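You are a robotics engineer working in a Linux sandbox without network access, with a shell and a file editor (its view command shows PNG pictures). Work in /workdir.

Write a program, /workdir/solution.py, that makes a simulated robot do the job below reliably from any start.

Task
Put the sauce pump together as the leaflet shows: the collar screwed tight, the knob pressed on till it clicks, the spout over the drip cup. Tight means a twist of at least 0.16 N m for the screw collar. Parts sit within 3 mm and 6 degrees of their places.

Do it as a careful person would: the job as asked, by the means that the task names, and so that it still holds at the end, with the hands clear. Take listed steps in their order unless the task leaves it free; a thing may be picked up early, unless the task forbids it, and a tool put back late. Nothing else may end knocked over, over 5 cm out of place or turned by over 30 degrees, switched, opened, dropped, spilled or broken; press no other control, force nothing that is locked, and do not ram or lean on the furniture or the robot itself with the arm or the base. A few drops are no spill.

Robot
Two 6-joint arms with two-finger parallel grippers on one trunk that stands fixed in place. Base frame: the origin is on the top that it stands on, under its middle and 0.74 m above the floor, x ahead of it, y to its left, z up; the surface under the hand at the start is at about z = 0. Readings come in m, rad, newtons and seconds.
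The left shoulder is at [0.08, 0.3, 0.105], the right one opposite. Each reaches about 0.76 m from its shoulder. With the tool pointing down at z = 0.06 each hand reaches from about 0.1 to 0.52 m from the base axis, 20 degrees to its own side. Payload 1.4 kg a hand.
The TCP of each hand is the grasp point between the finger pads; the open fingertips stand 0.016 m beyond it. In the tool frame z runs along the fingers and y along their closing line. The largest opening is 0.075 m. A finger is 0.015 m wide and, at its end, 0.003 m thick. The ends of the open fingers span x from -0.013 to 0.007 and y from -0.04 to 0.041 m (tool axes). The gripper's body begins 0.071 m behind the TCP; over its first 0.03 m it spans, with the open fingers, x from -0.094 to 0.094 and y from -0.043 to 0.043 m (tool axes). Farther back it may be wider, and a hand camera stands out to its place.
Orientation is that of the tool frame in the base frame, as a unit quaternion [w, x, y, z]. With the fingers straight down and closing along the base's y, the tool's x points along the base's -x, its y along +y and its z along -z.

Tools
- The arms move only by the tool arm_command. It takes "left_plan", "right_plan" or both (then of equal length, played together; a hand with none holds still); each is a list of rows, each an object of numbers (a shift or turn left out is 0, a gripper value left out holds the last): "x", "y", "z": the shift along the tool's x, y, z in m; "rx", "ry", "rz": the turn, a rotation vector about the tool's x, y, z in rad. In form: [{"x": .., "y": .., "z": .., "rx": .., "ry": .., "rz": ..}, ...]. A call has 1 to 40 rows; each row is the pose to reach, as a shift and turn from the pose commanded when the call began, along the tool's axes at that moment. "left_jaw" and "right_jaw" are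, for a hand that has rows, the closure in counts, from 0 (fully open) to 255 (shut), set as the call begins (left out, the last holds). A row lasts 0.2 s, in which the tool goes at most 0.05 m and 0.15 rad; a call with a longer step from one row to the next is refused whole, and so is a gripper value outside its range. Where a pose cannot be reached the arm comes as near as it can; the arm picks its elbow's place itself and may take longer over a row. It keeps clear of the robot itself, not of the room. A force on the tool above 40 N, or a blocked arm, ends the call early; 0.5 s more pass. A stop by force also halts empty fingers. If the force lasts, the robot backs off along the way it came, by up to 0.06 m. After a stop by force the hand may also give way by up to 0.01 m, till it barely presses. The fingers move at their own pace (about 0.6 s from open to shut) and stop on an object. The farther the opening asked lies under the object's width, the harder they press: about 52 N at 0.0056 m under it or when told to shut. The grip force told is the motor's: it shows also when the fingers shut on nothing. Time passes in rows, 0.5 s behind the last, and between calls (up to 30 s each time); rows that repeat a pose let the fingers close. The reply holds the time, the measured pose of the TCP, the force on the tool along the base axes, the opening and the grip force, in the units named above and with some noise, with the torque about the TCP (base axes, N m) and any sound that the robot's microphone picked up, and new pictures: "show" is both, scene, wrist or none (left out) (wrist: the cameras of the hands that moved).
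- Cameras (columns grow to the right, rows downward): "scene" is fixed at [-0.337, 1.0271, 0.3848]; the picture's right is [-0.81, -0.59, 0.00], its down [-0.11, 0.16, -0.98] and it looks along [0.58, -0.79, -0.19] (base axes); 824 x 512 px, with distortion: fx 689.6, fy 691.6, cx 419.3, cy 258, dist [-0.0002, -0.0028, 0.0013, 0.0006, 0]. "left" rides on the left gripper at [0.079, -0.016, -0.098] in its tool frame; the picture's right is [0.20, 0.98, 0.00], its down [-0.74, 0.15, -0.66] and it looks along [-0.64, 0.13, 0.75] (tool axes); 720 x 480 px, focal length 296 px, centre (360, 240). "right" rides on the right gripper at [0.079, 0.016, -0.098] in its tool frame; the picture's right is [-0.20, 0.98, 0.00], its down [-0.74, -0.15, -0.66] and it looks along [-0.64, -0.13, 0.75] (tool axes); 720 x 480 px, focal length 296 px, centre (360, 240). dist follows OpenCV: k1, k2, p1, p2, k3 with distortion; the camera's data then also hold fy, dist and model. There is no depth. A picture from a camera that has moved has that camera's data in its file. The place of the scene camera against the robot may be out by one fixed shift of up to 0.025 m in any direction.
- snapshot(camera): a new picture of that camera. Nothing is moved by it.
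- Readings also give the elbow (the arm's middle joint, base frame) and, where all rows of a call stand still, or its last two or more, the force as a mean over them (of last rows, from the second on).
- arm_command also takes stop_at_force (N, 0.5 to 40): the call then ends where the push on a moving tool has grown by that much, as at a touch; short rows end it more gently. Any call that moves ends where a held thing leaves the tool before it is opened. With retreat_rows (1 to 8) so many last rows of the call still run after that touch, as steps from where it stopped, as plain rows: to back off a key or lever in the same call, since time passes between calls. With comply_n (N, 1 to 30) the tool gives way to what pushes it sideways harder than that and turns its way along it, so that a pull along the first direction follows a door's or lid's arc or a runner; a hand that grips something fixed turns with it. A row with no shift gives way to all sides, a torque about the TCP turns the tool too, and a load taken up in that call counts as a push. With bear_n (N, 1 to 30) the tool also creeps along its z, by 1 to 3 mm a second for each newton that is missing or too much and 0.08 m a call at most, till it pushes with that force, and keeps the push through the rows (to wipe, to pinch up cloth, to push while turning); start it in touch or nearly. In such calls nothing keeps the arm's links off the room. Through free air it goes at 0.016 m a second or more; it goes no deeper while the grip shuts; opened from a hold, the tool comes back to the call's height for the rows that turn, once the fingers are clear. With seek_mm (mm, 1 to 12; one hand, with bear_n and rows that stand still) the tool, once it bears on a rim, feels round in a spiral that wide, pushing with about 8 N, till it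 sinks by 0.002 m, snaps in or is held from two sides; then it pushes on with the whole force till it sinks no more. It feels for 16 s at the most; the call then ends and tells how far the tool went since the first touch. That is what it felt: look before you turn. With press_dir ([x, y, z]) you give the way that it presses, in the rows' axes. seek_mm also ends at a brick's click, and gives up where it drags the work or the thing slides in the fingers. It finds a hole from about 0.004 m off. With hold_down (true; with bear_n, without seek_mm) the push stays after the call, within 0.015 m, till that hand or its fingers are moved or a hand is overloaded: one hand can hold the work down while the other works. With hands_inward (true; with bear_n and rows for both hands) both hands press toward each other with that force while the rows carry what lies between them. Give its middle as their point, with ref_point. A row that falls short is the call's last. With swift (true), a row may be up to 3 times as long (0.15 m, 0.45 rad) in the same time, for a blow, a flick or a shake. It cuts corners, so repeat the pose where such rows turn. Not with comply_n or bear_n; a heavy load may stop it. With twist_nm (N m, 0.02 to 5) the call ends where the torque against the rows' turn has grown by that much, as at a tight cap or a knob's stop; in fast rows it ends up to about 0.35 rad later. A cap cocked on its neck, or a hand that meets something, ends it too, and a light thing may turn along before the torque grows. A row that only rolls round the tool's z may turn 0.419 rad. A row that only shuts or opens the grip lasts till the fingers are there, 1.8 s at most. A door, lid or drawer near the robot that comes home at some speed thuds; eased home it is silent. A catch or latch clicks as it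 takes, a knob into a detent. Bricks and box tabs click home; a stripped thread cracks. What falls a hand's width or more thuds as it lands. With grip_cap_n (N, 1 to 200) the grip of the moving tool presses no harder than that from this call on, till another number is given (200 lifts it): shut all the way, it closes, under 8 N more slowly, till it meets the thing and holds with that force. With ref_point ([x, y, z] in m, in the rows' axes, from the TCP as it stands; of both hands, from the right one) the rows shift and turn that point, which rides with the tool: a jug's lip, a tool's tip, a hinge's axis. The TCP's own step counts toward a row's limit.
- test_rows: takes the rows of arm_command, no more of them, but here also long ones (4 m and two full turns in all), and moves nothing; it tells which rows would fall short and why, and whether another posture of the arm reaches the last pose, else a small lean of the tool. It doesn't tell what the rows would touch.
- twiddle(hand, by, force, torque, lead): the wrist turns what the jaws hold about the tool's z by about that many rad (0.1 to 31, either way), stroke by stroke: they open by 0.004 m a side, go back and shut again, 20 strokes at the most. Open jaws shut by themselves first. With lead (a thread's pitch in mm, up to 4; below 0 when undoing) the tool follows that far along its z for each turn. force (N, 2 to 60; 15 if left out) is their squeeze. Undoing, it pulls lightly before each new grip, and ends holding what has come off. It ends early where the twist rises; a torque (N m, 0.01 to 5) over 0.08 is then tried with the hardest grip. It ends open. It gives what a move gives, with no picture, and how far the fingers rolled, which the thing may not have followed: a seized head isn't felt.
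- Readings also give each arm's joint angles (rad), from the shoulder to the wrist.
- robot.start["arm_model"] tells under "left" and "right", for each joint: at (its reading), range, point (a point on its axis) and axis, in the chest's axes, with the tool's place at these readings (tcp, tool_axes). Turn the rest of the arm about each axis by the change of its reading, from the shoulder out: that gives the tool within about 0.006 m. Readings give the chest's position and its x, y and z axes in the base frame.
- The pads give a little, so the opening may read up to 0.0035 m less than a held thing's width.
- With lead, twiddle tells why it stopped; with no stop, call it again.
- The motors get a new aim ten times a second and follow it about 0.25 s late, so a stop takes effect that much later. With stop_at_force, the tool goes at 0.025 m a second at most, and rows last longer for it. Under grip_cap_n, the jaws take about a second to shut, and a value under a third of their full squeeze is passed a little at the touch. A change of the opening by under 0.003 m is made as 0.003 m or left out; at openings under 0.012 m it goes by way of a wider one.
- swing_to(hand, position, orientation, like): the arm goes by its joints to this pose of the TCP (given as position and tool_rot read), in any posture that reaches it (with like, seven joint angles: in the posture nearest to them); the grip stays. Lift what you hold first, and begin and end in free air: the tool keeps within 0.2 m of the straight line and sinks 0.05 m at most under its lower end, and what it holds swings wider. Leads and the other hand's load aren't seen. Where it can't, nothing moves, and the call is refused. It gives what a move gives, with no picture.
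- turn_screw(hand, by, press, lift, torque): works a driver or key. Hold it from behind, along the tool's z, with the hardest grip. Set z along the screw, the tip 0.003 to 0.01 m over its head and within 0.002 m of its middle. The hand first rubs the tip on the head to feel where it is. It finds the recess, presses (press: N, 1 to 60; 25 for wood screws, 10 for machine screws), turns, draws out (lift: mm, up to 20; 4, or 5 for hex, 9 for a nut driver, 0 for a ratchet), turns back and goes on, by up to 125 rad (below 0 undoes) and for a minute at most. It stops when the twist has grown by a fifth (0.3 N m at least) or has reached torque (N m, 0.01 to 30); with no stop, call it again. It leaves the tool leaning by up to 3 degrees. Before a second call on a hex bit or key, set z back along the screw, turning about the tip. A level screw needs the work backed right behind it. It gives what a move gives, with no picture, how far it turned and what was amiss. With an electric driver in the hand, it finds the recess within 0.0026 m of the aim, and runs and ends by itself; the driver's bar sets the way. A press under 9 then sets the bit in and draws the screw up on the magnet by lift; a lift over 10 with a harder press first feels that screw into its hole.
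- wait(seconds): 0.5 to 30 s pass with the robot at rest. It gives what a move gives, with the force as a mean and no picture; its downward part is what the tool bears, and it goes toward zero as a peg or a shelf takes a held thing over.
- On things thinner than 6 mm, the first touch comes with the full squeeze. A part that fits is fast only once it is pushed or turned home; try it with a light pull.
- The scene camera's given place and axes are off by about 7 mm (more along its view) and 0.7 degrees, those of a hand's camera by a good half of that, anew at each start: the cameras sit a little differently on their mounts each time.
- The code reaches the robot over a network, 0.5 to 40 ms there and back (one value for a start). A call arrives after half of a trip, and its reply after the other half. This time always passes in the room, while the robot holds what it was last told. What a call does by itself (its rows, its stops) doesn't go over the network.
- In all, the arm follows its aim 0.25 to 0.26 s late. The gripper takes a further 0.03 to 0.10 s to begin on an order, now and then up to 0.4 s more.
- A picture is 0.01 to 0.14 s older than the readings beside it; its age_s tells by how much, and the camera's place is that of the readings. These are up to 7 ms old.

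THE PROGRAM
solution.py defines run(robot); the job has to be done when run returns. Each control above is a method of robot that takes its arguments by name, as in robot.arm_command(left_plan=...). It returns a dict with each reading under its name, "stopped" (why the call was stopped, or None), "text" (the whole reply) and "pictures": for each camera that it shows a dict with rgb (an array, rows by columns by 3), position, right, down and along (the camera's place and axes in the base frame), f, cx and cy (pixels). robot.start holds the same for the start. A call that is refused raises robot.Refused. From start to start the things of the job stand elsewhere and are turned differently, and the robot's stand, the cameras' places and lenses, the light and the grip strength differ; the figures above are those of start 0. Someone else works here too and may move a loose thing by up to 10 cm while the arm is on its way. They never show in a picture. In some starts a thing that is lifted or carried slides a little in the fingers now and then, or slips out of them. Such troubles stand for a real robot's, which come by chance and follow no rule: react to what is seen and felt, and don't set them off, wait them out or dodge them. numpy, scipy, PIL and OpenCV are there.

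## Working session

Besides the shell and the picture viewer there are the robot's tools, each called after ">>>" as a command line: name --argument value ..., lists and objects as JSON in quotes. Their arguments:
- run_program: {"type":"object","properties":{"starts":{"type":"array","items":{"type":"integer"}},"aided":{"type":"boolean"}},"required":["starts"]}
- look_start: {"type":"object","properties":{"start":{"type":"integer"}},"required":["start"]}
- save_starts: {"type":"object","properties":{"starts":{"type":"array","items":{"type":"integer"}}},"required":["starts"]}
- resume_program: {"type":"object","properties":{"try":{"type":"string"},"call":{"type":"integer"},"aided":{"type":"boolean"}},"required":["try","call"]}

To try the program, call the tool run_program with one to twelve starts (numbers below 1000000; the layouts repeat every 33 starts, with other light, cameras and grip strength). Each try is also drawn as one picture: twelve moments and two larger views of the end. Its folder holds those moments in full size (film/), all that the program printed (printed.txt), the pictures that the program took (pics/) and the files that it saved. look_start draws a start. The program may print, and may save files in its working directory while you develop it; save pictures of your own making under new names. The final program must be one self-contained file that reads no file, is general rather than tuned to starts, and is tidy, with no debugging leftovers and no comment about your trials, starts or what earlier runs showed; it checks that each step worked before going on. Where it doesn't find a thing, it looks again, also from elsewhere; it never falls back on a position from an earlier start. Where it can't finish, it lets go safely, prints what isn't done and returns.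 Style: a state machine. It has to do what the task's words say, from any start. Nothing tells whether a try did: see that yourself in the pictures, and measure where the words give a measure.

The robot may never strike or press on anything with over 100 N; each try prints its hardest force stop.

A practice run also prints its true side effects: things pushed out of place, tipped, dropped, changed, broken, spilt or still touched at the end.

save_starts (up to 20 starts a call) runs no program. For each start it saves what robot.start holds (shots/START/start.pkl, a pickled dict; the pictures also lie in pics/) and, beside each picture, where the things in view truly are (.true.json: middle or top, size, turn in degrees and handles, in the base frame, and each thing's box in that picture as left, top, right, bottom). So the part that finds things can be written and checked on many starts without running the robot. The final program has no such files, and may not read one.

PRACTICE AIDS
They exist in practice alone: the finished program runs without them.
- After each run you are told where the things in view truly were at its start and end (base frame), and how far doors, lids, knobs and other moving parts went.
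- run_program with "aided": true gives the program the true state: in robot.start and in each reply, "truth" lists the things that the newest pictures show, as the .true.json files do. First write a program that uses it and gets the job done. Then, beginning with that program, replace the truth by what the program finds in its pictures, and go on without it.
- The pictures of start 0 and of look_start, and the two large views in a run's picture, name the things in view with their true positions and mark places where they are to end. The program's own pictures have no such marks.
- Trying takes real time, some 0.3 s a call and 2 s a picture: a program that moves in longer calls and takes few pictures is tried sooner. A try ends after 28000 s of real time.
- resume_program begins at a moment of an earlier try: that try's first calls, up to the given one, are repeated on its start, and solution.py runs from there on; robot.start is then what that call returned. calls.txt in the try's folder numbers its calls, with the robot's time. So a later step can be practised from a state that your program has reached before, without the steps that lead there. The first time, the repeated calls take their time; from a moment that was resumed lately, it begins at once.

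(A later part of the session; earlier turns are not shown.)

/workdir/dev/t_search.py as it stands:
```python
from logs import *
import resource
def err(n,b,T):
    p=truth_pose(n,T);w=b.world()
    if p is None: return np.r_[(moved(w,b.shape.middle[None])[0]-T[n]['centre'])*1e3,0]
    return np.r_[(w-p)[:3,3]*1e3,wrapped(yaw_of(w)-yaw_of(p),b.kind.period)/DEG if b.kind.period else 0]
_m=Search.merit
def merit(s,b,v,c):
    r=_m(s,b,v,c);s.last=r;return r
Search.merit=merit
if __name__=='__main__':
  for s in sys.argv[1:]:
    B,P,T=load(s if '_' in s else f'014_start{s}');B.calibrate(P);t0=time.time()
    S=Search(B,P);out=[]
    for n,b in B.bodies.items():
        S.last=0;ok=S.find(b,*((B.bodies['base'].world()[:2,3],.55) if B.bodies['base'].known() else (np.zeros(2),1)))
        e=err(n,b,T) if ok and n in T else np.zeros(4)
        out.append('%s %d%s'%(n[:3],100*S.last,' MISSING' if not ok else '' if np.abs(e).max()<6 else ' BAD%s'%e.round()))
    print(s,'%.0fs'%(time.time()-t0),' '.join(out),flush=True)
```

```bash
cd /workdir/dev; cat src/f_search*
```

```text
# ---------------------------------------------------------------------------
# Search: pictures vote, on level sheets over the table, for edges and colours.
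# ---------------------------------------------------------------------------

CELL = 3 * MM
LEVEL = 4 * MM
BINS = 8
FARTHEST = 0.68
TRUNK = trunk_shape()


def direction_bin(ways):
    return np.rint(np.arctan2(ways[..., 1], ways[..., 0]) * (BINS / np.pi)).astype(int) % BINS


def resting_doubt(place, shift=4.0, yaw=4.0, askew=0.0):
    """How well a thing that rests on a flat top is known, along its own axes. Askew is from 0 to 1."""
    back = np.kron(np.eye(2), place[:3, :3].T)
    rolling, tilt = spread(0, [0, 0, 6 * (abs(place[2, 2]) < 0.9)]), 0.2 + 7 * askew
    return back @ spread([shift, shift, 0.3 + 4 * askew], [tilt, tilt, yaw]) @ back.T + rolling


@functools.lru_cache(maxsize=None)
def template(kind, rest_number):
    """The level edges of a thing at rest that show from above: points, directions and weights."""
    shape, rest = kind.shape, kind.rests[rest_number]
    eyes = moved(inverse(rest), np.array([(np.cos(a), np.sin(a), 1.3) for a in np.arange(8) * np.pi / 4 + 0.2]))
    weights = np.mean([there & (shape.material(points, eye) < shape.slacks)
                       for eye in eyes for points, there in [shape.outline(eye)]], axis=0)
    points, ways = moved(rest, shape.outline(eyes.mean(0))[0]), shape.tangents @ rest[:3, :3].T
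    keep = np.flatnonzero((np.abs(ways[:, 2]) < 0.2) & (weights > 0.2) & (points[:, 2] < 0.18))
    keep = keep[::len(keep) // 90 + 1]
    return points[keep], ways[keep], weights[keep] / weights[keep].sum()


class View:
    """A picture without the things that are known to be in it. A fallen thing may lie on the flat ones."""

    def __init__(self, picture, bodies):
        self.picture, self.camera = picture, picture.camera()
        self.free, self.free_of_edges = (np.uint8(picture.hand == 0) for _ in range(2))
        for body in bodies:
            self.blot(body)

    def blot(self, body):
        whole = edges = self.picture.cover(self.camera, [(body.shape, body.world())])
        if len(body.kind.decks):
            edges = np.zeros_like(whole)
            columns, rows = Edges(self.picture, self.camera, body.shape, body.world(), []).pixels.astype(int).T
            edges[rows, columns] = 1
        for free, mask in ((self.free, edges if body.name == "holder" else whole), (self.free_of_edges, edges)):
            free[cv2.dilate(mask, np.ones((7, 7), np.uint8)) > 0] = 0

    def on_decks(self):
        view = copy.copy(self)
        view.free, view.picture = self.free_of_edges, copy.copy(self.picture)
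        view.picture.unexplained = cv2.dilate(view.free, np.ones((3, 3), np.uint8))
        return view

    def edges(self):
        pixels, ways = self.picture.edge_pixels
        keep = self.free[pixels[:, 1], pixels[:, 0]] > 0
        return pixels[keep], ways[keep]

    def showing(self, colour):
        if colour in ("printed", "wiry"):
            mask, (columns, rows) = np.zeros(self.free.shape, np.float32), self.edges()[0].T
            mask[rows, columns] = 1
            return np.uint8(100 * np.clip(cv2.GaussianBlur(mask, (0, 0), 4.5) * 7 - 0.5, 0, 1))
        return np.uint8(self.picture.colours == COLOURS.index(colour)) * 100

    def crossings(self, shape, place):
        """How many edges run across a round thing between its two ends."""
        (pixels, ways), local = self.edges(), moved(inverse(self.camera) @ place, np.array([shape.low, shape.high]) * EZ)
        inside = self.picture.cover(self.camera, [(shape, place)])[pixels[:, 1], pixels[:, 0]] > 0
        axis, width = unit(np.diff(self.picture.project(local), axis=0)[0]), 2 * shape.high[0] / local[:, 2].mean()
        return (np.abs(ways[inside] @ axis) < 0.75).sum() / (width * self.picture.focal)

    def miscoloured(self, body):
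        """The share of a thing's place in the picture that shows a bright colour which is not its own."""
        colours = self.picture.colours[self.picture.cover(self.camera, [(body.shape, body.world())]) > 0]
        return ((colours < 3) & (colours != COLOURS.index(body.kind.colour))).sum() / (len(colours) + 1)

    def sees(self, points):
        """How large and how whole some points are in the picture."""
        local = moved(inverse(self.camera), points)
        pixels = self.picture.project(local)
        inside = (local[:, 2] > 0.05) & self.picture.inside(pixels)
        columns, rows = pixels[inside].astype(int).T
        return (self.picture.hand[rows, columns] == 0).sum() / len(points) / np.linalg.norm(local, axis=1).mean()


class Sheets:
    """A rectangle of the table, cut into cells."""

    def __init__(self, views, low, high):
        self.views, self.low = views, np.array(low)
        self.size = tuple(int(count) for count in np.ceil((np.array(high) - low) / CELL))
        self.x, self.y = np.meshgrid(*(np.float32(low[k] + CELL * np.arange(self.size[k])) for k in (0, 1)))

    def homography(self, view, z):
        """From cells at height z to pixels."""
        lens = np.array([[view.picture.focal, 0, view.picture.centre[0]],
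                         [0, view.picture.focal, view.picture.centre[1]], [0, 0, 1]])
        cells = np.array([[CELL, 0, self.low[0]], [0, CELL, self.low[1]], [0, 0, z], [0, 0, 1]])
        return lens @ inverse(view.camera)[:3] @ cells

    def warped(self, view, z, image):
        return cv2.warpPerspective(image, self.homography(view, z), self.size,
                                   flags=cv2.INTER_NEAREST | cv2.WARP_INVERSE_MAP)

    def seen(self, view, z):
        x, y, height = np.float32(view.camera[:3, 3] - z * EZ)
        ahead = np.float32(view.camera[:3, 2])
        near = (self.x - x) ** 2 + (self.y - y) ** 2 < min(FARTHEST ** 2 - height ** 2, (3 * max(height, 0)) ** 2)
        return self.warped(view, z, view.free) * (near & ((self.x - x) * ahead[0] + (self.y - y) * ahead[1]
                                                          > height * ahead[2]))

    def colour_votes(self, z, images):
        votes, count = np.zeros((2, *self.x.shape), np.float32)
        for view, image in zip(self.views, images):
            seen = self.seen(view, z)
            votes += self.warped(view, z, image) * seen
            count += seen
        return votes / (count + 0.7) / 100

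    def edge_votes(self, z):
        """For each direction, how much more often than by chance an edge runs through each cell."""
        votes, count = np.zeros((BINS, *self.x.shape), np.uint8), np.zeros(self.x.shape, np.float32)
        for view in self.views:
            seen, (pixels, ways) = self.seen(view, z), view.edges()
            count += seen
            back = np.linalg.inv(self.homography(view, z))
            here, onward = (np.c_[p, np.ones(len(p))] @ back.T for p in (pixels, pixels + ways))
            cells, ways = here[:, :2] / here[:, 2:], onward[:, :2] / onward[:, 2:] - here[:, :2] / here[:, 2:]
            keep = (here[:, 2] > 0) & ((cells >= 0) & (cells <= np.array(self.size) - 1)).all(1)
            (columns, rows), marks = np.rint(cells[keep]).astype(int).T, np.zeros_like(votes)
            for aside in (-0.13, 0.13):
                marks[direction_bin(ways[keep] @ about(EZ, aside)[:2, :2]), rows, columns] = 1
            votes += cv2.dilate(marks.reshape(-1, self.size[0]), np.ones((3, 3), np.uint8)).reshape(votes.shape) * seen
        votes = votes / (count + np.float32(0.7))
        chance = cv2.blur(votes.mean(0), (9, 9))
        return np.array([cv2.GaussianBlur(sheet - chance, (0, 0), 0.8) for sheet in votes])

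    def guesses(self, kind, rest_number, floor):
        """The most likely poses of a thing on a top of some height, with their scores."""
        rest = kind.rests[rest_number]
        (points, ways, weights), core = template(kind, rest_number), moved(rest, kind.core)
        period = kind.period if abs(rest[2, 2]) > 0.99 else 2 * np.pi
        turns = about(EZ, np.linspace(0, period, int(period * kind.shape.reach / (2 * CELL)) + 1, endpoint=False)
                      ) if period else np.eye(3)[None]
        turns = turns[::len(turns) // 100 + 1]
        border = int(kind.shape.reach / CELL) + 25
        terms, images = [], [view.showing(kind.colour) for view in self.views]
        for level in np.unique(np.rint(points[:, 2] / LEVEL)):
            some = np.rint(points[:, 2] / LEVEL) == level
            terms.append((self.edge_votes(floor + points[some, 2].mean()), points[some], ways[some], weights[some]))
        for z in np.unique(core[:, 2].round(4)):
            some, share = core[:, 2].round(4) == z, 0.25 if kind.colour in ("grey", "pale") else 0.8
            votes = cv2.GaussianBlur(self.colour_votes(floor + z, images), (0, 0), 1.2)
            if kind.colour == "wiry":
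                _, labels, stats, _ = cv2.connectedComponentsWithStats(np.uint8(votes > 0.25))
                votes[(labels > 0) & (stats[labels, 2:4].max(2) * CELL > 5 * kind.shape.reach)] = -0.2
            terms.append((votes[None], core[some], core[some], np.full(some.sum(), share / len(core))))
        terms = [(np.pad(np.int8(votes * 100), ((0, 0), (border, border), (border, border))), *others)
                 for votes, *others in terms]
        best, best_turn = np.full(self.x.shape, -1, np.float32), np.zeros(self.x.shape, np.uint8)
        for number, rotation in enumerate(turns):
            score = np.zeros(self.x.shape, np.float32)
            for votes, spots, directions, shares in terms:
                cells = np.rint((spots @ rotation.T)[:, :2] / CELL).astype(int) + border
                for (i, j), k, share in zip(cells, direction_bin(directions @ rotation.T) % len(votes), shares):
                    score += votes[k, j:j + self.size[1], i:i + self.size[0]] * np.float32(share / 100)
            best_turn[score > best] = number
            best = np.maximum(best, score)
        rows, columns = np.nonzero((best == cv2.dilate(best, np.ones((9, 9), np.uint8))) & (best > 0.1))
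        order = np.argsort(-best[rows, columns])[:60]
        return [(best[j, i], pose((self.x[j, i], self.y[j, i], floor), turns[best_turn[j, i]]) @ rest)
                for j, i in zip(rows[order], columns[order])]


class Search:
    """Finds things in a set of pictures and tells the belief."""

    def __init__(self, belief, pictures):
        self.belief, self.views = belief, [View(picture, belief.known()) for picture in pictures]

    def floors(self, body):
        """The flat tops on which a thing may rest: each as its pose and half its size."""
        return [(other.world() @ pose((0, y, z)), np.array([width, length]) / 2) for other in self.belief.known()
                for width, length, y, z in other.kind.decks[:None if body.fallen else 1]
                if body.fallen or body.shape.reach < 0.06]

    def plausible(self, middle):
        """A thing is neither in the robot nor in or behind the leaflet."""
        leaflet = self.belief.bodies["leaflet"]
        behind = leaflet.known() and moved(inverse(leaflet.world()), middle)[0, 1] > 0.07
        feet = [np.linalg.norm((middle[0] - arm.chain.root)[:2]) for arm in self.belief.arms.values()]
        return not behind and TRUNK.distance(middle * [1, 1, 0])[0] > 2 * MM and min(feet) > 0.05

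    def guesses(self, body, views, low, high):
        """Poses worth a closer look, each with its carrier and its doubt."""
        holder, floors, found = self.belief.bodies["holder"], self.floors(body), [[] for _ in body.rests()]
        if body.name == "spout" and holder.known():
            yield [(holder, upright(*SOCKET, yaw), spread([1.5, 1.5, 1], [2.5, 2.5, 9]))
                   for yaw in np.arange(0, 360, 18) * DEG]
        areas = [(None, low, high)]
        for floor in floors:
            corners = moved(floor[0], np.array([(*floor[1] * (i, j), 0) for i in (-1, 1) for j in (-1, 1)]))[:, :2]
            if (corners.max(0) > low).all() and (corners.min(0) < high).all():
                areas.append((floor, corners.min(0) - 0.04, corners.max(0) + 0.04))
        for (floor, *corners), number in itertools.product(areas, range(len(body.rests()))):
            for score, place in Sheets(views, *corners).guesses(body.kind, number, floor[0][2, 3] if floor else 0.0):
                middle = moved(place, body.shape.middle[None])
                over = [(np.abs(moved(inverse(top), middle)[0, :2]) - half).max() for top, half in ([floor] if floor else floors)]
                if (over[0] < 5 * MM if floor else min(over, default=0) > -5 * MM) and self.plausible(middle):
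                    found[number].append((score, place))
        found = [each for some in found for each in sorted(some, key=lambda each: -each[0])[:6]]
        least = 0.5 * max([score for score, _ in found], default=0)
        spins = np.arange(0, 90, 15) if body.name == "barrel" else np.array([0, 180] if len(body.kind.decks) else [0])
        yield [(None, place, resting_doubt(place, 4, 4 + 4 * body.fallen, body.fallen)) for score, first in found if score > least
               for place in first @ pose(rotation=about(EZ, spins * DEG))]

    def merit(self, body, views, count):
        """How well a thing fits the pictures that show it best; the belief learns from them."""
        points = moved(body.world(), body.shape.points[::len(body.shape.points) // 20])
        sights = np.array([view.sees(points) for view in views])
        chosen = [views[k] for k in np.argsort(-sights)[:count] if sights[k] > 0.4 * sights.max() > 0]
        parts = [each for each in self.belief.known() if each.root() is body]
        fits = [self.belief.review(view.picture, part) for view in chosen for part in parts or [body]]
        merit = sum(fit.count * fit.quality for fit in fits) / (sum(fit.count for fit in fits) + 10)
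        if body.kind.colour == "wiry" and chosen:
            merit *= np.clip(np.mean([view.crossings(body.shape, body.world()) for view in chosen]) / 4, 0, 1.3)
        elif body.fallen and chosen:
            merit *= 1 - np.mean([view.miscoloured(body) for view in chosen])
        return merit * 0.6 ** max(body.doubts() - 1, 0) * (0.8 if body.world()[2, 2] < -0.9 and body.name != "knob" else 1)

    def ranked(self, body, guesses, views, count):
        """Some guesses with their merits, the best first; those lose that sink into their floor or hover."""
        before, found = self.belief.saved(), []
        for guess in guesses:
            self.belief.put(body, *guess)
            merit, corners = self.merit(body, views, count), np.concatenate(body.shape.hulls)
            sunk = moved(guess[1], corners)[:, 2].min() - moved(body.pose, corners)[:, 2].min()
            found.append((merit * (1 - min(25 * max(sunk, -sunk / 4), 0.2)), guess))
            self.belief.restore(before)
        return sorted(found, key=lambda each: -each[0])

    def find(self, body, middle, reach, places=()):
        """Whether the thing is found within some reach of a point on the table, or at one of some places."""
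        low = np.maximum(middle - reach, (-0.2 if body.fallen else -0.08, -0.85))
        views = [view.on_decks() if body.fallen else view for view in self.views]
        body.carrier = body.pose = None
        for guesses in self.guesses(body, views, low, np.minimum(middle + reach, (0.8, 0.85))):
            guesses = [guess for _, guess in self.ranked(body, guesses, views, 2)[:4 if body.fallen else 3]]
            guesses += [(None, place, resting_doubt(place)) for place in places]
            guesses += [(None, place, resting_doubt(place, 4, 8)) for on, place, _ in guesses if body.fallen and not on]
            for merit, guess in self.ranked(body, guesses, views, 6)[:1]:
                if merit > good_quality(body.name) * (0.75 if body.fallen else 1):
                    self.belief.put(body, *guess)
                    self.merit(body, views, 8)
                    for view in self.views:
                        view.camera = view.picture.camera()
                        view.blot(body)
                    return True
        return False


PAD = pose(8 * MM * EZ)
SLIDES = np.array([PAD @ pose((x * MM, 0, z * MM), about(EY, angle * DEG)) @ inverse(PAD)
                   for x in range(-20, 21, 2) for z in range(-14, 29, 2) for angle in range(-33, 34, 3)])
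PAD_POINTS = np.array([(x, 0, z) for x in (-5, 5) for z in (-12, -2, 6, 14)]) * MM
IN_FINGERS = spread([1.5, 0.3, 1.5], [1, 2.5, 1.5])


def slid_poses(picture, body):
    """Poses to which a held part may have slid between the pads, by the edges near its outline."""
    shape, view = body.detail or body.shape, inverse(picture.arm.true_mount())
    eye = inverse(view @ body.pose)[:3, 3]
    points, there = shape.outline(eye)
    keep = np.flatnonzero(there & (shape.material(points, eye) < shape.slacks))
    keep = keep[::len(keep) // 100 + 1]
    marks, (spots, ways) = np.zeros((BINS, *picture.hand.shape), np.uint8), picture.edge_pixels
    for aside in (-0.13, 0.13):
        marks[direction_bin(ways @ about(EZ, aside)[:2, :2]), spots[:, 1], spots[:, 0]] = 100
    marks = np.array([cv2.GaussianBlur(cv2.dilate(sheet, np.ones((4, 4), np.uint8)), (0, 0), 1.5) for sheet in marks])
    votes = np.pad((marks - cv2.blur(marks.mean(0), (15, 15)) - 15) * (picture.hand == 0), ((0, 0), (1, 1), (1, 1)))
    places = SLIDES @ body.pose
    pads = moved(inverse(places), PAD_POINTS + (picture.opening / 2 - 1.5 * MM) * EY)
    places = places[np.min([shape.distance(pads[:, k]) for k in range(len(PAD_POINTS))], axis=0) < 1.5 * MM]
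    places = np.r_[body.pose[None], places]
    pixels, onward = (picture.project(moved(np.float32(view @ places), np.float32(each[keep])))
                      for each in (points, points + MM * shape.tangents))
    columns, rows = np.moveaxis(np.clip(pixels + 1.5, 0, picture.size + 1).astype(int), -1, 0)
    scores, found = votes[direction_bin(onward - pixels), rows, columns].sum(1), []
    for _ in range(5):
        found.append(places[scores.argmax()])
        scores[np.abs(pixels - pixels[scores.argmax()]).mean((1, 2)) < 3] = -np.inf
    return found


def colour_step(picture, body, place):
    """How sharply the colour of a held part ends at the outline that it has in some pose."""
    if body.kind.colour not in ("red", "yellow", "black"):
        return 0.0
    mask = picture.cover(picture.arm.true_mount(), [(body.shape, place)])
    grown, shrunk = (change(mask, np.ones((7, 7), np.uint8)) for change in (cv2.dilate, cv2.erode))
    shown, free = picture.colours == COLOURS.index(body.kind.colour), picture.hand == 0
    inside, outside = (shown[band & free].sum() / ((band & free).sum() + 30) for band in (mask > shrunk, grown > mask))
    return inside - outside


def rival_pose(picture, body):
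    """The pose of a held part that fits a picture best, the merit of its believed pose, and that of the best."""
    screens, mount = picture.arm.pieces(picture.opening), picture.arm.true_mount()
    starts = [(body.pose, IN_FINGERS / 25)] + [(place, IN_FINGERS) for place in [body.pose] + slid_poses(picture, body)]
    fits = [Fit(picture, mount, body.detail or body.shape, place, screens, carried(place, doubt)) for place, doubt in starts]
    places = [nudged(place, fit.step) for (place, _), fit in zip(starts, fits)]
    ends = np.array([body.shape.low, body.shape.high]) * ([1, 1, 1] if body.kind.period else EZ)
    gaps = np.linalg.norm(moved(np.array(places), ends) - moved(body.pose, ends), axis=2).max(1)
    merits = np.array([fit.quality * fit.count / (max(fit.count, (fit.count + fits[0].count) / 2) + 20)
                       + 0.3 * colour_step(picture, body, place) for fit, place in zip(fits, places)]) - 1.5 * gaps
    return places[merits.argmax()], merits[0], merits.max()
```

```bash
cd /workdir/dev; cat src/i_planner*
```

```text
# ---------------------------------------------------------------------------
# Planner: which hand takes a part, and how, so that it can also put it in.
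# ---------------------------------------------------------------------------

HOVER = 6 * MM
STANDOFF = 45 * MM
ROD_TIP = 85 * MM * EZ
ROUND = (0,)
ACROSS = (90, 270)
SLANTS = (-90, -75, -60, -45, 45, 60, 75, 90)
ALL_ROUND = np.arange(-180, 180, 7.5)
SIDEWAYS = np.r_[-105:-25:7.5, 30:110:7.5]
RARE = 2.0
ROOMY, SNUG = 22 * MM, 11 * MM
PAD_FACE = np.array([(x, 0, z) for z in range(-26, 17, 3) for x in np.arange(9, min(z - 22, -9), -3)]) * MM


def holds(points, azimuths, width, depths=(0, 4, 7, 10), tilts=np.arange(-45, 61, 7.5), leans=(0,), cost=0.0):
    """Ways to hold a part: the tool's pose on it, the width between the pads, and a cost.

    The pads meet the part at a point that lies some depth beyond the TCP. Rare ways are for fallen or hemmed-in parts.
    """
    found = []
    for point, azimuth, depth, tilt, lean in itertools.product(points, azimuths, depths, tilts, leans):
        rotation = about(EY, lean * DEG) @ tool_rotation(azimuth * DEG, tilt * DEG)
        price = cost + 0.6 * (depth / 10) ** 2
        found.append((pose((np.array(point) - depth * rotation[:, 2]) * MM, rotation), width * MM, price))
    return found


class Step:
    """One step of the leaflet. Lengths are in millimetres; heights count from the part's seat.

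    seat: where the part ends on its carrier. gates: the heights at which it meets a narrow opening.
    drops: the heights at which the hand may let go. rest: the height at which it first bears.
    over_rod: it is threaded over the plunger's rod, whose tip is the first gate.
    play: the spread of its seated pose, sideways and up (mm), in tilt and in yaw (degrees).
    """

    def __init__(self, name, carrier, seat, gates, drops, squeeze, ways, rest=0.0, over_rod=False,
                 play=(0.7, 0.4, 0.4, 1.2)):
        self.name, self.carrier, self.over_rod, self.squeeze = name, carrier, over_rod, squeeze
        self.seat, self.rest = pose(np.array(seat) * MM), rest * MM
        self.play = spread(np.take(play, [0, 0, 1]), np.take(play, [2, 2, 3]))
        self.gates, self.drops = np.array(gates) * MM, np.array(drops) * MM
        shape = KINDS[name].shape
        ways = [(grip, width, cost) for grip, width, cost in ways if all(
            shape.distance(moved(grip, PAD_FACE + side * (width / 2 + 1.2 * MM) * EY)).min() > 0.4 * MM for side in (-1, 1))]
        self.grips, self.widths, self.costs = (np.array(column) for column in zip(*ways))
        period = KINDS[name].period or 15 * DEG
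        self.twins = pose(rotation=about(EZ, np.arange(round(2 * np.pi / period)) * period))
        if name in ("spring", "ring"):
            self.twins = np.r_[self.twins, self.twins @ pose(2 * shape.middle, about(EX, np.pi))]

    def uprightness(self, place):
        return (place @ self.twins)[:, 2, 2].max()


STEPS = [
    Step("cup", "base", (0, -66.7, 12.8), [5.4], (0, 1.5), 30,
         holds([(0, 0, 15)], (90,), 58, (8, 10, 12)) + holds([(0, 0, 15)], (0,), 49.6, (8, 11), cost=0.3)
         + holds([(0, -12, 15), (0, 12, 15)], (90,), 58, (8, 11), cost=0.8)
         + holds([(0, y, z) for y in (-14, 0, 14) for z in (5, 14)], (90,), 58, (7, 12), ALL_ROUND, cost=RARE)),
    Step("jar", "base", (0, 30, 12.8), [24.2], (0,), 30,
         holds([(0, 0, 80)], (90,), 58, (0,))
         + holds([(0, y, z) for y in (-20, 0, 20) for z in (65, 88)], (90,), 58, (0,), cost=0.5)),
    Step("lid", "jar", (0, 0, 92), [8], (0, 2, 3.5, 5), 40,
         holds([(0, 0, 11)], ACROSS, 58, (10, 11.5, 13))
         + holds([(0, y, 11) for y in (-24, 24)], ACROSS, 58, (10, 12), cost=RARE)
         + holds([(0, y, 11) for y in (-46, 46)], ACROSS, 58, (10, 12), cost=RARE + 1)),
    Step("barrel", "lid", (0, 22, -72), [86, 10], (0, 3, 5, 6.5), 50,
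         holds([(0, 0, 89)], range(0, 90, 15), 48, (10, 11.5, 13))
         + holds([(0, 0, 40), (0, 0, 62)], range(0, 90, 15), 31.2, (5, 11), SIDEWAYS, cost=RARE)),
    Step("ball", "barrel", (0, 0, 3), [101], (101, 103), 20, holds([(0, 0, 8)], ROUND, 15.6, (9.5, 11, 12.5))),
    Step("spring", "barrel", (0, 0, 5), [99], (56, 62, 68, 74, 81), 15,
         holds([(0, 0, 50), (0, 0, 40)], ROUND, 22.6, (0, 6, 10))
         + holds([(0, 0, 50), (0, 0, 31)], ROUND, 22.6, (3, 7), SLANTS, cost=0.3)
         + holds([(0, 0, 55), (0, 0, 43)], ROUND, 22.6, (7, 11), SIDEWAYS, cost=RARE)),
    Step("plunger", "barrel", (0, 0, 67.4), [36.6], (3, 8, 14, 24), 40,
         holds([(0, 0, 70), (0, 0, 60), (0, 0, 50)], ROUND, 10, (0,))
         + holds([(0, 0, 62), (0, 0, 45)], ROUND, 10, (10, 12.5), SLANTS, cost=1)
         + holds([(0, 0, z) for z in (25, 35, 48, 60, 72)], ROUND, 10, (11, 13), SIDEWAYS, cost=RARE),
         play=(0.4, 1.5, 2, 0.1)),
    Step("collar", "barrel", (0, 0, 93.7), [58.7, 46], (0,), 50,
         holds([(0, 0, 11)], ROUND, 42, (8, 9.5, 11))
         + holds([(0, 0, 5), (0, 0, 11)], ROUND, 42, (6, 12), ALL_ROUND, cost=RARE),
         rest=8.8, over_rod=True, play=(0.3, 0.4, 0.3, 1.2)),
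    Step("ring", "collar", (0, 0, 18.2), [40.5], (0, 10, 20), 20,
         holds([(0, 0, 7.5)], ROUND, 25.8, (10, 11.5, 13))
         + holds([(0, 0, 7)], ROUND, 25.8, (7, 12), SIDEWAYS, cost=RARE), over_rod=True),
    Step("knob", "plunger", (0, 0, 73.1), [11.9], (0,), 50,
         holds([(0, 0, 18.5)], ROUND, 39.6) + holds([(0, 0, 18)], ROUND, 39.6, (6, 12), ALL_ROUND, cost=RARE)
         + holds([(0, 0, 4.5)], ROUND, 23.8, (10, 12.5), ALL_ROUND, cost=RARE),
         rest=2, over_rod=True, play=(0.4, 3, 1, 0.1)),
    Step("spout", "lid", (0, -34, -72), [86, 10], (0,), 50,
         holds([(0, 0, 108)], range(0, 360, 15), 12, (0, 5), np.arange(0, 76, 7.5))
         + holds([(0, 0, 108)], (0, 180), 12, (8, 11), SLANTS, cost=1)
         + holds([(0, -16, 132), (0, -34, 132)], ACROSS, 12, (0,), np.arange(-45, 46, 15), range(-45, 46, 15), 0.5)
         + holds([(0, 0, 35), (0, 0, 60), (0, 0, 106)], (0, 180), 12, (8, 12), SIDEWAYS, cost=RARE)
         + holds([(0, -36, 132)], ACROSS, 12, (11, 13), np.arange(-45, 46, 15), (-105, -90, -75, 75, 90, 105), RARE)),
]


def spun(tool, place, angles):
    """A tool pose turned about the vertical through a place."""
    axis = pose(place[:3, 3])
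    return axis @ pose(rotation=about(EZ, angles)) @ inverse(axis) @ tool


class Plan:
    """One carry: the hand, its grip on the part, the part's twin pose that it takes hold of, and the open width."""

    def __init__(self, cost, arm, grip, width, opening, twin, relay):
        self.cost, self.arm, self.grip, self.twin, self.relay = cost, arm, grip, twin, relay
        self.width, self.opening = width, opening


class Grips:
    """Some grips of one hand, with their costs so far and the openings of the fingers round the part."""

    def __init__(self, arm, poses, widths, spare, costs):
        self.arm, self.poses, self.widths, self.spare, self.costs = arm, poses, widths, spare, costs

    def opening(self, width):
        return min(width + self.spare, WIDEST)

    def dearer(self, prices, count=None):
        """The cheapest of these grips after some prices are added."""
        costs = self.costs + prices
        some = np.argsort(costs)[:np.isfinite(costs).sum()][:count]
        return Grips(self.arm, self.poses[some], self.widths[some], self.spare, costs[some])

    def plans(self, step, prices, count=80, relay=None):
        """The cheapest plans at some prices for each grip and twin."""
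        prices = prices + self.costs[:, None]
        return [Plan(prices[k, j], self.arm, self.poses[k], self.widths[k], self.opening(self.widths[k]),
                     step.twins[j], relay)
                for k, j in zip(*np.unravel_index(np.argsort(prices, axis=None)[:count], prices.shape))
                if np.isfinite(prices[k, j])]

    def shunned(self, step, failed):
        """What each grip costs more with each twin, for the plans of this hand that have failed and the more for like ones."""
        rotations, prices = step.twins[:, :3, :3] @ self.poses[:, None, :3, :3], 0.0
        for plan in failed:
            cosines = ((rotations * (plan.twin @ plan.grip)[:3, :3]).sum((2, 3)) - 1) / 2
            prices += (plan.arm is self.arm) * (0.5 + (cosines > np.cos(20 * DEG)) + (cosines > np.cos(4 * DEG)))
        return prices

    def over_table(self, places):
        """Whether the hand stays over the table, for each grip and each place of the part."""
        balls = Room.hand_balls(self.arm, self.widths.min(initial=WIDEST))
        heights = np.einsum("pi,gij->gpj", places[:, 2], self.poses)
        return (heights[..., :3] @ balls[:, :3].T + heights[..., 3:] - balls[:, 3]).min(2) > 0


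class Goal:
    """Where a carried part is to go. Heights count from its seat there, as in a step."""

    def __init__(self, carrier, seat, twin, gates=(0.0,), drop=0.0, rest=0.0, rod=None):
        self.carrier, self.seat, self.twin, self.rod = carrier, seat, twin, rod
        self.gates, self.floor, self.bears = np.array(gates), max(drop, rest), drop <= rest
        self.aside, self.askew = np.zeros(3), 0.0
        if rod:
            self.gates += self.tip()[2] - self.home()[2, 3] - gates[0]

    def tip(self):
        return moved(self.rod.world(), ROD_TIP[None])[0]

    def home(self):
        return self.seat if self.carrier is None else self.carrier.world() @ self.seat

    def height(self, part):
        return (part.world() @ inverse(self.twin))[2, 3] - self.home()[2, 3]

    def place(self, height):
        """The part's pose at some height; near the tip of a leaning rod, it is over that tip."""
        home = self.home()
        rotation = about(EZ, self.askew) @ (about(EZ, yaw_of(home)) if self.rod else home[:3, :3])
        place = pose(home[:3, 3] + height * EZ, rotation) @ self.twin
        if self.rod:
            share = np.clip(1 + (height - self.gates[-1] + 6 * MM) / 0.02, 0, 1)
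            place[:2, 3] += share * (self.tip() - place[:3, 3])[:2]
        return shifted(place, self.aside)


class Planner:
    def __init__(self, belief, room):
        self.belief, self.room, self.bodies, self.slack = belief, room, belief.bodies, 0.0

    def seat(self, step):
        return self.bodies[step.carrier].world() @ step.seat

    def assembly(self):
        return [body for body in self.belief.known() if body.name == "base" or body.rests_on(self.bodies["base"])]

    def rise(self, step, place):
        """How far a part must go straight up from a place to come free."""
        holder, over_seat = self.bodies["holder"], place[:3, 3] - self.seat(step)[:3, 3]
        if np.linalg.norm(over_seat[:2]) < 0.012:
            return max(step.gates[0] + HOVER - over_seat[2], 0.01)
        x, y, _ = (inverse(holder.world()) @ place)[:3, 3] if holder.known() else (1, 1, 1)
        return (62 if step.name == "spout" else 30 if abs(x) < 0.11 and abs(y) < 0.04 else 18) * MM

    def hidden(self, body, place, eyes):
        """For each eye, the share of a part at some place that other things hide."""
        points = np.tile(moved(place, body.kind.core), (len(eyes), 1))
        material = np.zeros(len(points))
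        for other in self.belief.known():
            back = inverse(other.world())
            if other is not body and other.shape.distance(moved(back, points[:1]))[0] < 0.12:
                material += other.shape.material(moved(back, points), moved(back, eyes).repeat(len(body.kind.core), 0))
        return (material > MM).reshape(len(eyes), -1).mean(1)

    def prices(self, grips, body, places, rise, near, exact=True):
        """What it costs to hold a part with each grip at each place, to come and go, and to lift it."""
        arm, table = grips.arm, np.full((len(grips.poses), len(places)), np.inf)
        i, j = np.nonzero(grips.over_table(places))
        tools, widths = places[j] @ grips.poses[i], grips.widths[i]
        q = arm.joints_for(np.array([tools, shifted(tools, rise / 2 * EZ), shifted(tools, rise * EZ),
                                     tools @ pose(-STANDOFF / 2 * EZ), tools @ pose(-STANDOFF * EZ)]))
        room, tilt = arm.ease(q).min(0), np.arccos(np.clip(-tools[:, 2, 2], -1, 1))
        prices = np.where(room > 0.025, 3 * np.clip(1 - room / 0.15, 0, 1) ** 2, np.inf) + (tilt / (50 * DEG)) ** 2
        prices += np.nan_to_num(0.1 * q[0, :, 5] ** 2 + 0.5 * (q[0, :, 4] - np.pi / 2) ** 2
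                                + 1.5 * np.clip(1.2 - q[0, :, 2], 0, 1))
        prices += 2.5 * np.clip(tools[:, 2, :3] @ arm.mount[:3, 2] + 0.1, 0, 1)
        for width in np.unique(widths) if exact else ():
            wide = grips.opening(width)
            for stage, opening in ((0, wide), (0, width), (1, width), (2, width), (3, wide), (4, wide)):
                some = np.flatnonzero(np.isfinite(prices) & (widths == width))
                if len(some):
                    close, far = self.room.clearances(arm, q[stage, some], opening, None, near, [body], alone=True)
                    prices[some] += (np.interp(close / MM, (0, 1, 4), (2, 0.11, 0), left=np.inf)
                                     + np.interp((far + self.slack) / MM, (1, 4.5, 10, 20), (4, 0.48, 0.2, 0), left=np.inf))
        table[i, j] = prices
        return table

    def fitting(self, arm, step, spare):
        """The grips in which the hand, opened by some spare width, does not meet the part amiss."""
        body, grips = self.bodies[step.name], Grips(arm, step.grips, step.widths, spare, step.costs + (spare == SNUG))
        fine = (step.costs < RARE) | body.fallen | (spare == SNUG)
        for width in np.unique(step.widths):
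            wide = grips.opening(width)
            for opening, back in ((width + 3 * MM, 0), (wide, STANDOFF / 3), (wide, STANDOFF / 1.5)):
                balls, some = self.room.hand_balls(arm, opening), np.flatnonzero(fine & (step.widths == width))
                if len(some):
                    centres = moved(step.grips[some], balls[:, :3] - back * EZ)
                    fine[some] = self.room.gap(centres, balls[:, 3], body.shape, np.eye(4)) > 0.7 * MM
        return grips.dearer(np.where(fine, 0, np.inf))

    def resting(self, step, grips, place, exact=True, rise=None):
        """The prices of holding a part that rests at a place, for each grip and twin."""
        body, places = self.bodies[step.name], place @ step.twins
        near = [each for each in self.belief.known() if each.name == "holder"]
        near += self.assembly() if body.fallen or body.rests_on(self.bodies["base"]) else []
        prices = self.prices(grips, body, places, rise or self.rise(step, place), near, exact)
        i, j = np.nonzero(np.isfinite(prices))
        for back in (0, STANDOFF) if exact and len(i) else ():
            cameras = places[j] @ grips.poses[i] @ shifted(grips.arm.mount, -back * EZ)
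            prices[i, j] += 1.5 * self.hidden(body, place, cameras[:, :3, 3])
        return prices

    def seating(self, step, grips):
        """The prices of putting a part in, for each grip, twin and drop."""
        places, near = self.seat(step) @ step.twins, self.assembly()
        return np.stack([self.prices(grips, self.bodies[step.name], shifted(places, drop * EZ),
                                     step.gates[0] + HOVER + 8 * MM - drop, near) + 30 * (drop - step.drops[0])
                         for drop in step.drops], axis=2)

    def spots(self, step, rest):
        """Places to put a part down at some rest: free spots or, for the upright spout, its socket."""
        body, holder = self.bodies[step.name], self.bodies["holder"]
        yaws = np.arange(0, (body.kind.period or 1e-3) if abs(rest[2, 2]) > 0.99 else 2 * np.pi, 30 * DEG)
        if body.name == "spout" and rest is STANDING:
            return [holder.world() @ upright(*SOCKET, yaw) for yaw in yaws if holder.known()]
        spots = np.array(list(itertools.product(np.arange(0.11, 0.46, 0.03), np.arange(-0.42, 0.43, 0.03), [0.005])))
        things = [(each.shape, each.world()) for each in self.belief.known() if each is not body]
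        gaps = np.min([self.room.gap(spots[:, None], np.zeros(1), *thing) for thing in things + [(TRUNK, np.eye(4))]], axis=0)
        radius = np.linalg.norm(moved(rest, np.concatenate(body.shape.hulls))[:, :2], axis=1).max()
        places = [upright(x, y, 0, yaw) @ rest for x, y, _ in spots[gaps > radius + 0.025] for yaw in yaws]
        return [places[k] for k in np.random.default_rng(0).permutation(len(places))[:200]]

    def via(self, step, place, hands, exact=True):
        """The least cost of some hands' grips when the part is at a place."""
        return min((grips.costs + self.resting(step, grips, place, exact).min(1)).min(initial=np.inf) for grips in hands)

    def relays(self, step, ends):
        """Places to put a part down that suit a hand of each of some sets: the last set's cost, the place, the first set."""
        for rest in self.bodies[step.name].rests():
            able = [[grips.dearer(np.where(grips.over_table(rest @ step.twins).any(1), 0, np.inf), 30) for grips in hands]
                    for hands in ends(rest)]
            able, found = [[grips for grips in hands if len(grips.poses)] for hands in able], 0
            places = self.spots(step, rest) if all(able) else []
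            roughs = [sum(self.via(step, place, hands, False) for hands in able) for place in places]
            for k in np.argsort(roughs)[:min(60, np.isfinite(roughs).sum())]:
                costs = [self.via(step, places[k], hands) if found < 8 else np.inf for hands in able]
                if np.isfinite(costs).all():
                    found += 1
                    yield costs[-1], places[k], able[0]

    def detours(self, step, takes, hands, puts, failed):
        """Plans that put a part down where it can be taken to its seat, or else where it can be set more upright."""
        body, plans = self.bodies[step.name], []

        def ends(rest):
            if step.uprightness(rest) < step.uprightness(body.world()) - 0.3:
                return [[]]
            prices = [put.copy() for put in puts]
            for other in body.rests():
                for price, grips in zip(prices, hands if step.uprightness(other) > step.uprightness(rest) + 0.3 else ()):
                    able = grips.over_table(other @ step.twins).any(1)
                    price[able] = np.minimum(price[able], 12 - 4 * step.uprightness(other))
            return takes, [grips.dearer(price) for grips, price in zip(hands, prices)]

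        for cost, place, able in self.relays(step, ends):
            for grips in able:
                best = grips.dearer(self.resting(step, grips, place).min(1) + cost + 2.5, 1)
                here = self.resting(step, best, body.world()) + best.shunned(step, failed)
                plans += best.plans(step, here - here.min(initial=np.inf), 1, place)
        return plans

    def plans(self, step, failed=()):
        """The ways to bring a part on: straight to its seat, or else by way of a relay.

        Where that is hard the fingers open less, and as a last resort they may pass closer by other things.
        """
        place, plans = self.bodies[step.name].world(), []
        for spare, self.slack, enough in ((ROOMY, 0.0, 9), (SNUG, 0.0, np.inf), (SNUG, 7 * MM, np.inf)):
            hands = [self.fitting(arm, step, spare) for arm in self.belief.arms.values()]
            takes = [self.resting(step, grips, place) + grips.shunned(step, failed) for grips in hands]
            puts = [self.seating(step, grips).min((1, 2)) for grips in hands]
            plans += [plan for grips, take, put in zip(hands, takes, puts) for plan in grips.plans(step, take + put[:, None])]
            if all(plan.cost > 4 for plan in plans):
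                takes = [grips.dearer(take.min(1)) for grips, take in zip(hands, takes)]
                plans += self.detours(step, takes, hands, puts, failed)
            if any(plan.cost < enough for plan in plans):
                break
        return plans

    def fastenings(self, step, failed=()):
        """The ways to take hold of a part that is on its seat but not yet fast: the more upright, the better."""
        hands = [self.fitting(arm, step, ROOMY) for arm in self.belief.arms.values()]
        return [plan for grips in hands for plan in grips.plans(
            step, self.resting(step, grips, self.seat(step), rise=step.rest + HOVER) + grips.shunned(step, failed)
            + 20 * (1 + grips.poses[:, 2, 2:3]))]

    def sweep(self, arm, body, opening):
        """How far the hand can turn about a seated part's axis: clockwise (below zero) and back."""
        angles = np.arange(-240, 241, 5) * DEG
        q = arm.joints_for(spun(arm.world(), body.world(), angles))
        fine = arm.ease(q) > min(0.06, arm.ease(arm.joints()) - 0.01)
        fine[fine] = self.room.clearances(arm, q[fine], opening, near=self.assembly())[1] > 8 * MM
        return (angles[~fine & (angles < 0)].max(initial=angles[0]) + 5 * DEG,
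                angles[~fine & (angles > 0)].min(initial=angles[-1]) - 5 * DEG)

    @staticmethod
    def holding(plan, grip):
        return Grips(plan.arm, grip[None], np.array([plan.width]), plan.opening - plan.width, np.zeros(1))

    def spot(self, step, plan):
        """Where the part in a hand can be put down, as upright as may be."""
        grips = self.holding(plan, inverse(self.bodies[step.name].pose))
        found = [(cost - 4 * step.uprightness(place), place) for cost, place, _ in self.relays(step, lambda rest: [[grips]])]
        return min(found, key=lambda each: each[0])[1] if found else None

    def goals(self, step, plan):
        """Where the part in a hand may go from there, the best first."""
        rod, found = self.bodies["plunger"] if step.over_rod else None, []
        for extra, grip in ((0, inverse(self.bodies[step.name].pose)), (20, plan.twin @ plan.grip)):
            if plan.relay is None:
                prices = self.seating(step, self.holding(plan, grip))[0]
                found += [(prices[k, j] + extra, Goal(self.bodies[step.carrier], step.seat, step.twins[k], step.gates,
                                                      step.drops[j], step.rest, rod))
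                          for k, j in zip(*np.nonzero(np.isfinite(prices)))]
            else:
                prices = self.resting(step, self.holding(plan, grip), plan.relay)[0]
                holder = self.bodies["holder"] if step.name == "spout" and plan.relay[2, 2] > 0.9 else None
                seat = plan.relay if holder is None else inverse(holder.world()) @ plan.relay
                found += [(prices[k] + extra, Goal(holder, seat, step.twins[k], [0.05 if holder else 0.0]))
                          for k in np.flatnonzero(np.isfinite(prices))]
        return [goal for _, goal in sorted(found, key=lambda each: each[0])]
```

```bash
cd /workdir/dev; cat t_s3.py; cat logs.py; grep -n -i "cup\|trouble\|found" ../runs/028_start75/printed.txt | head -40
```

```text
"""RUN:part:from:upto[:fallen]"""
from logs import *
import t_search
_r=Search.ranked
def ranked(s,b,g,v,c):
    f=_r(s,b,g,v,c)
    if os.environ.get('V'):
        for x,(_,p,_) in f[:10]: print('   ',c,'%.2f'%x,moved(p,b.shape.middle[None])[0]*1e3,'up %.2f yaw %.0f'%(p[2,2],yaw_of(p)/DEG))
    return f
Search.ranked=ranked
for a in sys.argv[1:]:
    run,name,n0,n1,*fallen=a.split(':');R=Run(run);ns=[n for n in sorted(R.looks) if int(n0)<=n<=int(n1)];P=[R.at(n,True)[1] for n in ns];B=R.B;T={}
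    if int(n0)==0: restore(B,states(run)[0])
    else: place=None
    for n in range(int(n0),int(n1)+1): T.update(R.truth(n))
    b=B.bodies[name];place=middle_of(R.at(ns[0])[0].bodies[name])[:2] if int(n0) else B.bodies['base'].world()[:2,3]
    if int(n0): R.at(ns[-1],True)
    b.pose=None;b.carrier=None;b.fallen=bool(fallen);S=Search(B,P);t0=time.time();S.last=0;ok=S.find(b,place,.2 if int(n0) else .55)
    print(a,len(P),ok,round(S.last,2),(middle_of(b)*1e3,b.world()[:3,2]) if ok else '',[np.array(T[name]['centre'])*1e3,T[name]['tilt'],T[name]['yaw']] if name in T else '','%.0fs'%(time.time()-t0),flush=True)
import pickle,glob,json,os,sys,time
from sol import *
np.set_printoptions(precision=2,suppress=True,linewidth=170)
cv2.setNumThreads(1)
def read(run):
    f=open(f'/workdir/runs/{run}/log.pkl','rb');out=[]
    while True:
        try: out.append(pickle.load(f))
        except EOFError: return out
def rgb(path): return cv2.imread(path)[...,::-1].copy()
def tpose(t):
    return upright(t['centre'][0],t['centre'][1],t['foot_top_z'][0],t['yaw']*DEG)
def load(run):
    """belief, pictures, truth"""
    L=read(run);st=L[0][2];B=Belief(st);files=sorted(f for f in glob.glob(f'/workdir/runs/{run}/pics/*.png'))
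    files=[f for f in files if not os.path.basename(f).startswith('000')]
    P=[];T={};k=0
    for name,kw,r in L:
        for t in r.get('truth') or []: T.setdefault(t['name'].split()[-1],t)
        if 'left_position' in r:
            for a in B.arms.values(): a.read(r)
        if name=='snapshot':
            s=kw['camera'];d=dict(r['pictures'][s]);assert files[k].endswith(s+'.png'),files[k];d['rgb']=rgb(files[k]);k+=1
            P.append(Picture(d,B.arms[s]))
    return B,P,T
def draw(im,pic,camera,body,col=(0,255,0),scale=1,screens=(),origin=(0,0)):
    e=Edges(pic,camera,body.shape,body.world(),list(screens),2.5/scale*2)
    for x,y in (e.pixels+.5-origin)*scale: cv2.circle(im,(int(x*4-2),int(y*4-2)),3,col,-1,cv2.LINE_AA,2)
def bright(pic):
    im=pic.rgb[...,::-1].copy();return cv2.convertScaleAbs(im,alpha=140/np.median(im[:150]))
def truth_pose(name,T):
    t=T[name];c=np.array(t['centre']);yaw=t['yaw']*DEG;z=t['foot_top_z'][0]
    if name=='spout':
        if t['tilt']<10:
            p=tpose(t)@pose([0,.0295,0]);p[2,3]=z+.002 if z>.003 else z;return p
    if name=='ball': return pose(c-.008*EZ)
    if name=='spring' and t['tilt']>45:
        return None
    return tpose(t)
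def fitted():
    return {**pickle.load(open('/workdir/dev/fit2_a.pkl','rb')),**pickle.load(open('/workdir/dev/fit2_b.pkl','rb'))}
def crop(pic,camera,body,size,scale,over=True,screens=()):
    c=pic.project(moved(inverse(camera)@body.world(),body.shape.middle[None]))[0];o=np.clip(c-size/2,0,pic.size-size).astype(int)
    im=cv2.resize(bright(pic)[o[1]:o[1]+size,o[0]:o[0]+size],None,fx=scale,fy=scale,interpolation=cv2.INTER_CUBIC)
    if over: draw(im,pic,camera,body,scale=scale,origin=o,screens=screens)
    return im
class Run:
    """saved looks of a run"""
    def __init__(s,run):
        s.dir=f'/workdir/runs/{run}';s.L=read(os.path.basename(s.dir));s.looks={};f=open(s.dir+'/looks.pkl','rb')
        while True:
            try: x=pickle.load(f);s.looks[x[0]]=x
            except EOFError: break
        st=dict(s.L[0][2]);s.B=Belief(st)
        F=sorted(glob.glob(s.dir+'/pics/*.png'),key=lambda p:int(os.path.basename(p).split('_')[0]))[3:];s.F=dict(zip([k for k,x in enumerate(s.L) if x[0]=='snapshot'],F))
    def at(s,n,after=False):
        _,side,wanted,before,aft=s.looks[n];B=s.B;cov,err,bodies,arms=aft if after else before
        B.restore((before[0].astype(float),err,[(B.bodies.get(c) or B.arms.get(c),p) for c,p in bodies]))
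        for a,x in zip(B.arms.values(),arms): a.reading,a.opening,a.aim,a.sag,a.sides=x
        d=dict(s.L[n][2]['pictures'][side],rgb=rgb(s.F[n]))
        return B,Picture(d,B.arms[side]),wanted
    def truth(s,n): return {t['name'].split()[-1]:t for t in s.L[n][2].get('truth') or []}
    def show(s,n,name=None,size=240,scale=2,over=True,after=True,gain=1.,gamma=1.):
        B,pic,w=s.at(n,after);arm=pic.arm;cam=arm.camera_at(arm.joints());b=B.bodies[name or w[0]]
        im=crop(pic,cam,b,size,scale,False);im=np.uint8(255*np.clip(im/255*gain,0,1)**gamma)
        c=pic.project(moved(inverse(cam)@b.world(),b.shape.middle[None]))[0];o=np.clip(c-size/2,0,pic.size-size).astype(int)
        if over:
            for x in B.known():
                if x.name!='leaflet': draw(im,pic,cam,x,(0,255,0) if x is b else (0,200,255),scale,B.screens(pic,arm.world(),x),o)
        cv2.putText(im,str(n),(4,16),0,.55,(255,255,255),1);return im
def grid(ims,cols,path='/tmp/v/a.jpg'):
    ims=ims+[ims[0]*0]*(-len(ims)%cols);cv2.imwrite(path,np.vstack([np.hstack(ims[k:k+cols]) for k in range(0,len(ims),cols)]),[1,88])
def states(run):
    f=open(f'/workdir/runs/{run}/states.pkl','rb');out=[]
    while True:
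        try: out.append(pickle.load(f))
        except EOFError: return out
def survey_pics(R,upto):
    ns=[n for n in sorted(R.looks) if n<=upto];P=[R.at(n,True)[1] for n in ns];return ns,P
def restore(B,st):
    _,err,bodies,arms=st['B'];B.restore((st['cov'],err,[(B.bodies.get(c) or B.arms.get(c),p) for c,p in bodies]))
    for a,x in zip(B.arms.values(),arms): a.reading,a.opening,a.aim,a.sag,a.sides=x
def relook(R,n,verbose=True):
    B,pic,w=R.at(n);H=Hands.__new__(Hands);H.belief=B;H.driver=type('D',(),{'picture':lambda s,a:pic})();H.wariness=WARINESS
    fit=B.fit
    def f(p,b,l=None):
        x=fit(p,b,l)
        if verbose and x.count: print('   ',b.name,'q %.2f n %.0f'%(x.quality,x.count),x.good,x.step*1e3)
        return x
    B.fit=f;fits=H.look(pic.arm,*[B.bodies[x] for x in w]);del B.fit;return B,pic,fits
def at_choose(run,n):
    R=Run(run);B=R.B;room=Room(B);st=[s for s in states(run) if s['n']<=n][-1];restore(B,st);room.ground,room.fence=st['ground'],st['fence']
    return R,B,room,Planner(B,room),st
1:approach cup: the cup is not where it was | carry cup: no way to its place | check cup: the cup is not where it was | approach cup: the cup is not where it was | choose cup: no hand can bring it in | Not done: cup, jar, lid, barrel, ball, spring, plunger, collar, ring, knob, spout (cpu 195 s, 340 MB, 450 calls)
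```

```bash
cd /workdir/dev; export OMP_NUM_THREADS=1; V=1 python t_s3.py 028_start75:cup:86:107 028_start75:cup:86:107:f; head -60 ../runs/028_start75/dbg.txt
```

```text
    2 0.32 [ -32.   -129.75    9.8 ] up 1.00 yaw 135
    6 0.41 [ -32.   -129.75    9.8 ] up 1.00 yaw 135
028_start75:cup:86:107 6 True 0.41 (array([ -30.44, -127.99,    9.75]), array([-0.,  0.,  1.]))  1s
    2 0.36 [ -30.95 -129.75    9.8 ] up -1.00 yaw -45
    2 0.30 [-114.95  -90.75   24.8 ] up 0.00 yaw 37
    2 0.26 [-63.95  59.25  24.8 ] up 0.00 yaw 148
    2 0.21 [ -30.95 -129.75    9.8 ] up 1.00 yaw 135
    2 0.21 [ -24.95 -120.75   24.8 ] up 0.00 yaw 129
    6 0.39 [ -30.95 -129.75    9.8 ] up -1.00 yaw -45
    6 0.36 [ -30.95 -129.75    9.8 ] up -1.00 yaw -45
    6 0.30 [-114.95  -90.75   24.8 ] up 0.00 yaw 37
    6 0.24 [ -30.95 -129.75    9.8 ] up 1.00 yaw 135
    6 0.19 [-63.95  59.25  24.8 ] up 0.00 yaw 148
    6 0.15 [ -30.95 -129.75    9.8 ] up 1.00 yaw 135
    6 0.11 [-63.95  59.25  24.8 ] up 0.00 yaw 148
    6 0.10 [-114.95  -90.75   24.8 ] up 0.00 yaw 37
028_start75:cup:86:107:f 6 True 0.41 (array([ -30.29, -129.11,    8.95]), array([-0.05,  0.  , -1.  ]))  2s
0 #0 begin
6 #4 survey
  missing []
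80 #82 resume
80 #82 choose
  cup right cost 2.4 tilt 22 relay False
80 #82 approach
Trouble in 'approach' with the cup: the cup is not where it was
115 #85 back_away
117 #86 resume
117 #86 find_again
  found cup [-58.34   1.64   8.95] [ -30.29 -129.12    8.95] [-0.05  0.01 -1.  ]
152 #107 resume
152 #107 choose
  cup right cost 17.5 tilt 36 relay True
152 #108 approach
   align [0.97 0.18 0.41] 0.5 cup0.54/133
180 #118 grasp
   at grip [-0.91  0.96  0.4 ] [-0.87  1.88 -0.22] cup0.48/126
   opening 57.8 of 58.0 28.4
184 #121 lift
   held [-0.38  3.59 -0.67  2.97 -1.21 -0.08] cup0.38/98 hold 0.41/0.54
186 #123 carry
Trouble in 'carry' with the cup: no way to its place
218 #125 take_up
   examined 0.34/0.81 [ 2.7   0.42 -4.35 -2.2   0.01 -0.5 ]
263 #137 resume
263 #137 carry
269 #140 insert
   align [-0.98 -0.66 -0.66] 0.7 cup0.42/111 hold 0.49/0.50
   align [ 0.53  0.78 -0.13] 0.3 cup0.45/111 hold 0.52/0.52
   align [-0.25 -0.35 -0.11] 0.1 cup0.43/111 hold 0.51/0.51
   to 1.5: 2.8 [0.61 0.89] [ 0.38 -0.12 -0.21] 0.5 N
   to -1.2: 2.1 [1.9 3.3] [ 1.23 -0.58 -0.49] 1.7 N
   to -1.9: 2.1 [3.91 5.86] [ 2.36 -1.3  -0.97] 1.8 N
   seen 2.0 cup0.59/112
   to -2.0: 2.0 [5.43 7.57] [ 3.11 -1.63 -1.22] 1.2 N
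287 #151 release
292 #154 check
292 #155 choose
  cup left cost 14.0 tilt 7 relay True
292 #156 approach
   align [0.18 1.06 0.95] 0.3 cup0.60/123
307 #164 grasp
   at grip [-0.81 -0.2  -2.45] [-0.27 -0.38 -0.13] cup0.54/127
   at grip [-0.98 -0.79  0.48] [-0.02 -0.58 -0.22] cup0.54/125
   opening 57.4 of 58.0 29.1
313 #169 lift
   held [ 0.68  1.24 -0.32 -1.07 -0.61  0.53] cup0.54/111 hold 0.68/0.73
315 #171 carry
321 #174 insert
   align [ 0.08 -0.99  0.01] 0.4 cup0.43/111 hold 0.56/0.64
   align [0.03 0.84 0.18] 0.4 cup0.43/112 hold 0.56/0.65
   align [-0.01 -0.5  -0.19] 0.2 cup0.41/110 hold 0.55/0.55
   to 1.5: 1.7 [-0.19 -0.59] [ 0.23 -0.01 -0.08] 0.4 N
   to -2.3: 1.0 [-1.22  0.53] [0.71 0.33 0.14] 13.0 N
   seen 1.0 cup0.45/114
   to -3.0: 0.8 [-3.39  2.44] [1.12 0.87 0.32] 17.3 N
336 #185 release
342 #188 check
```

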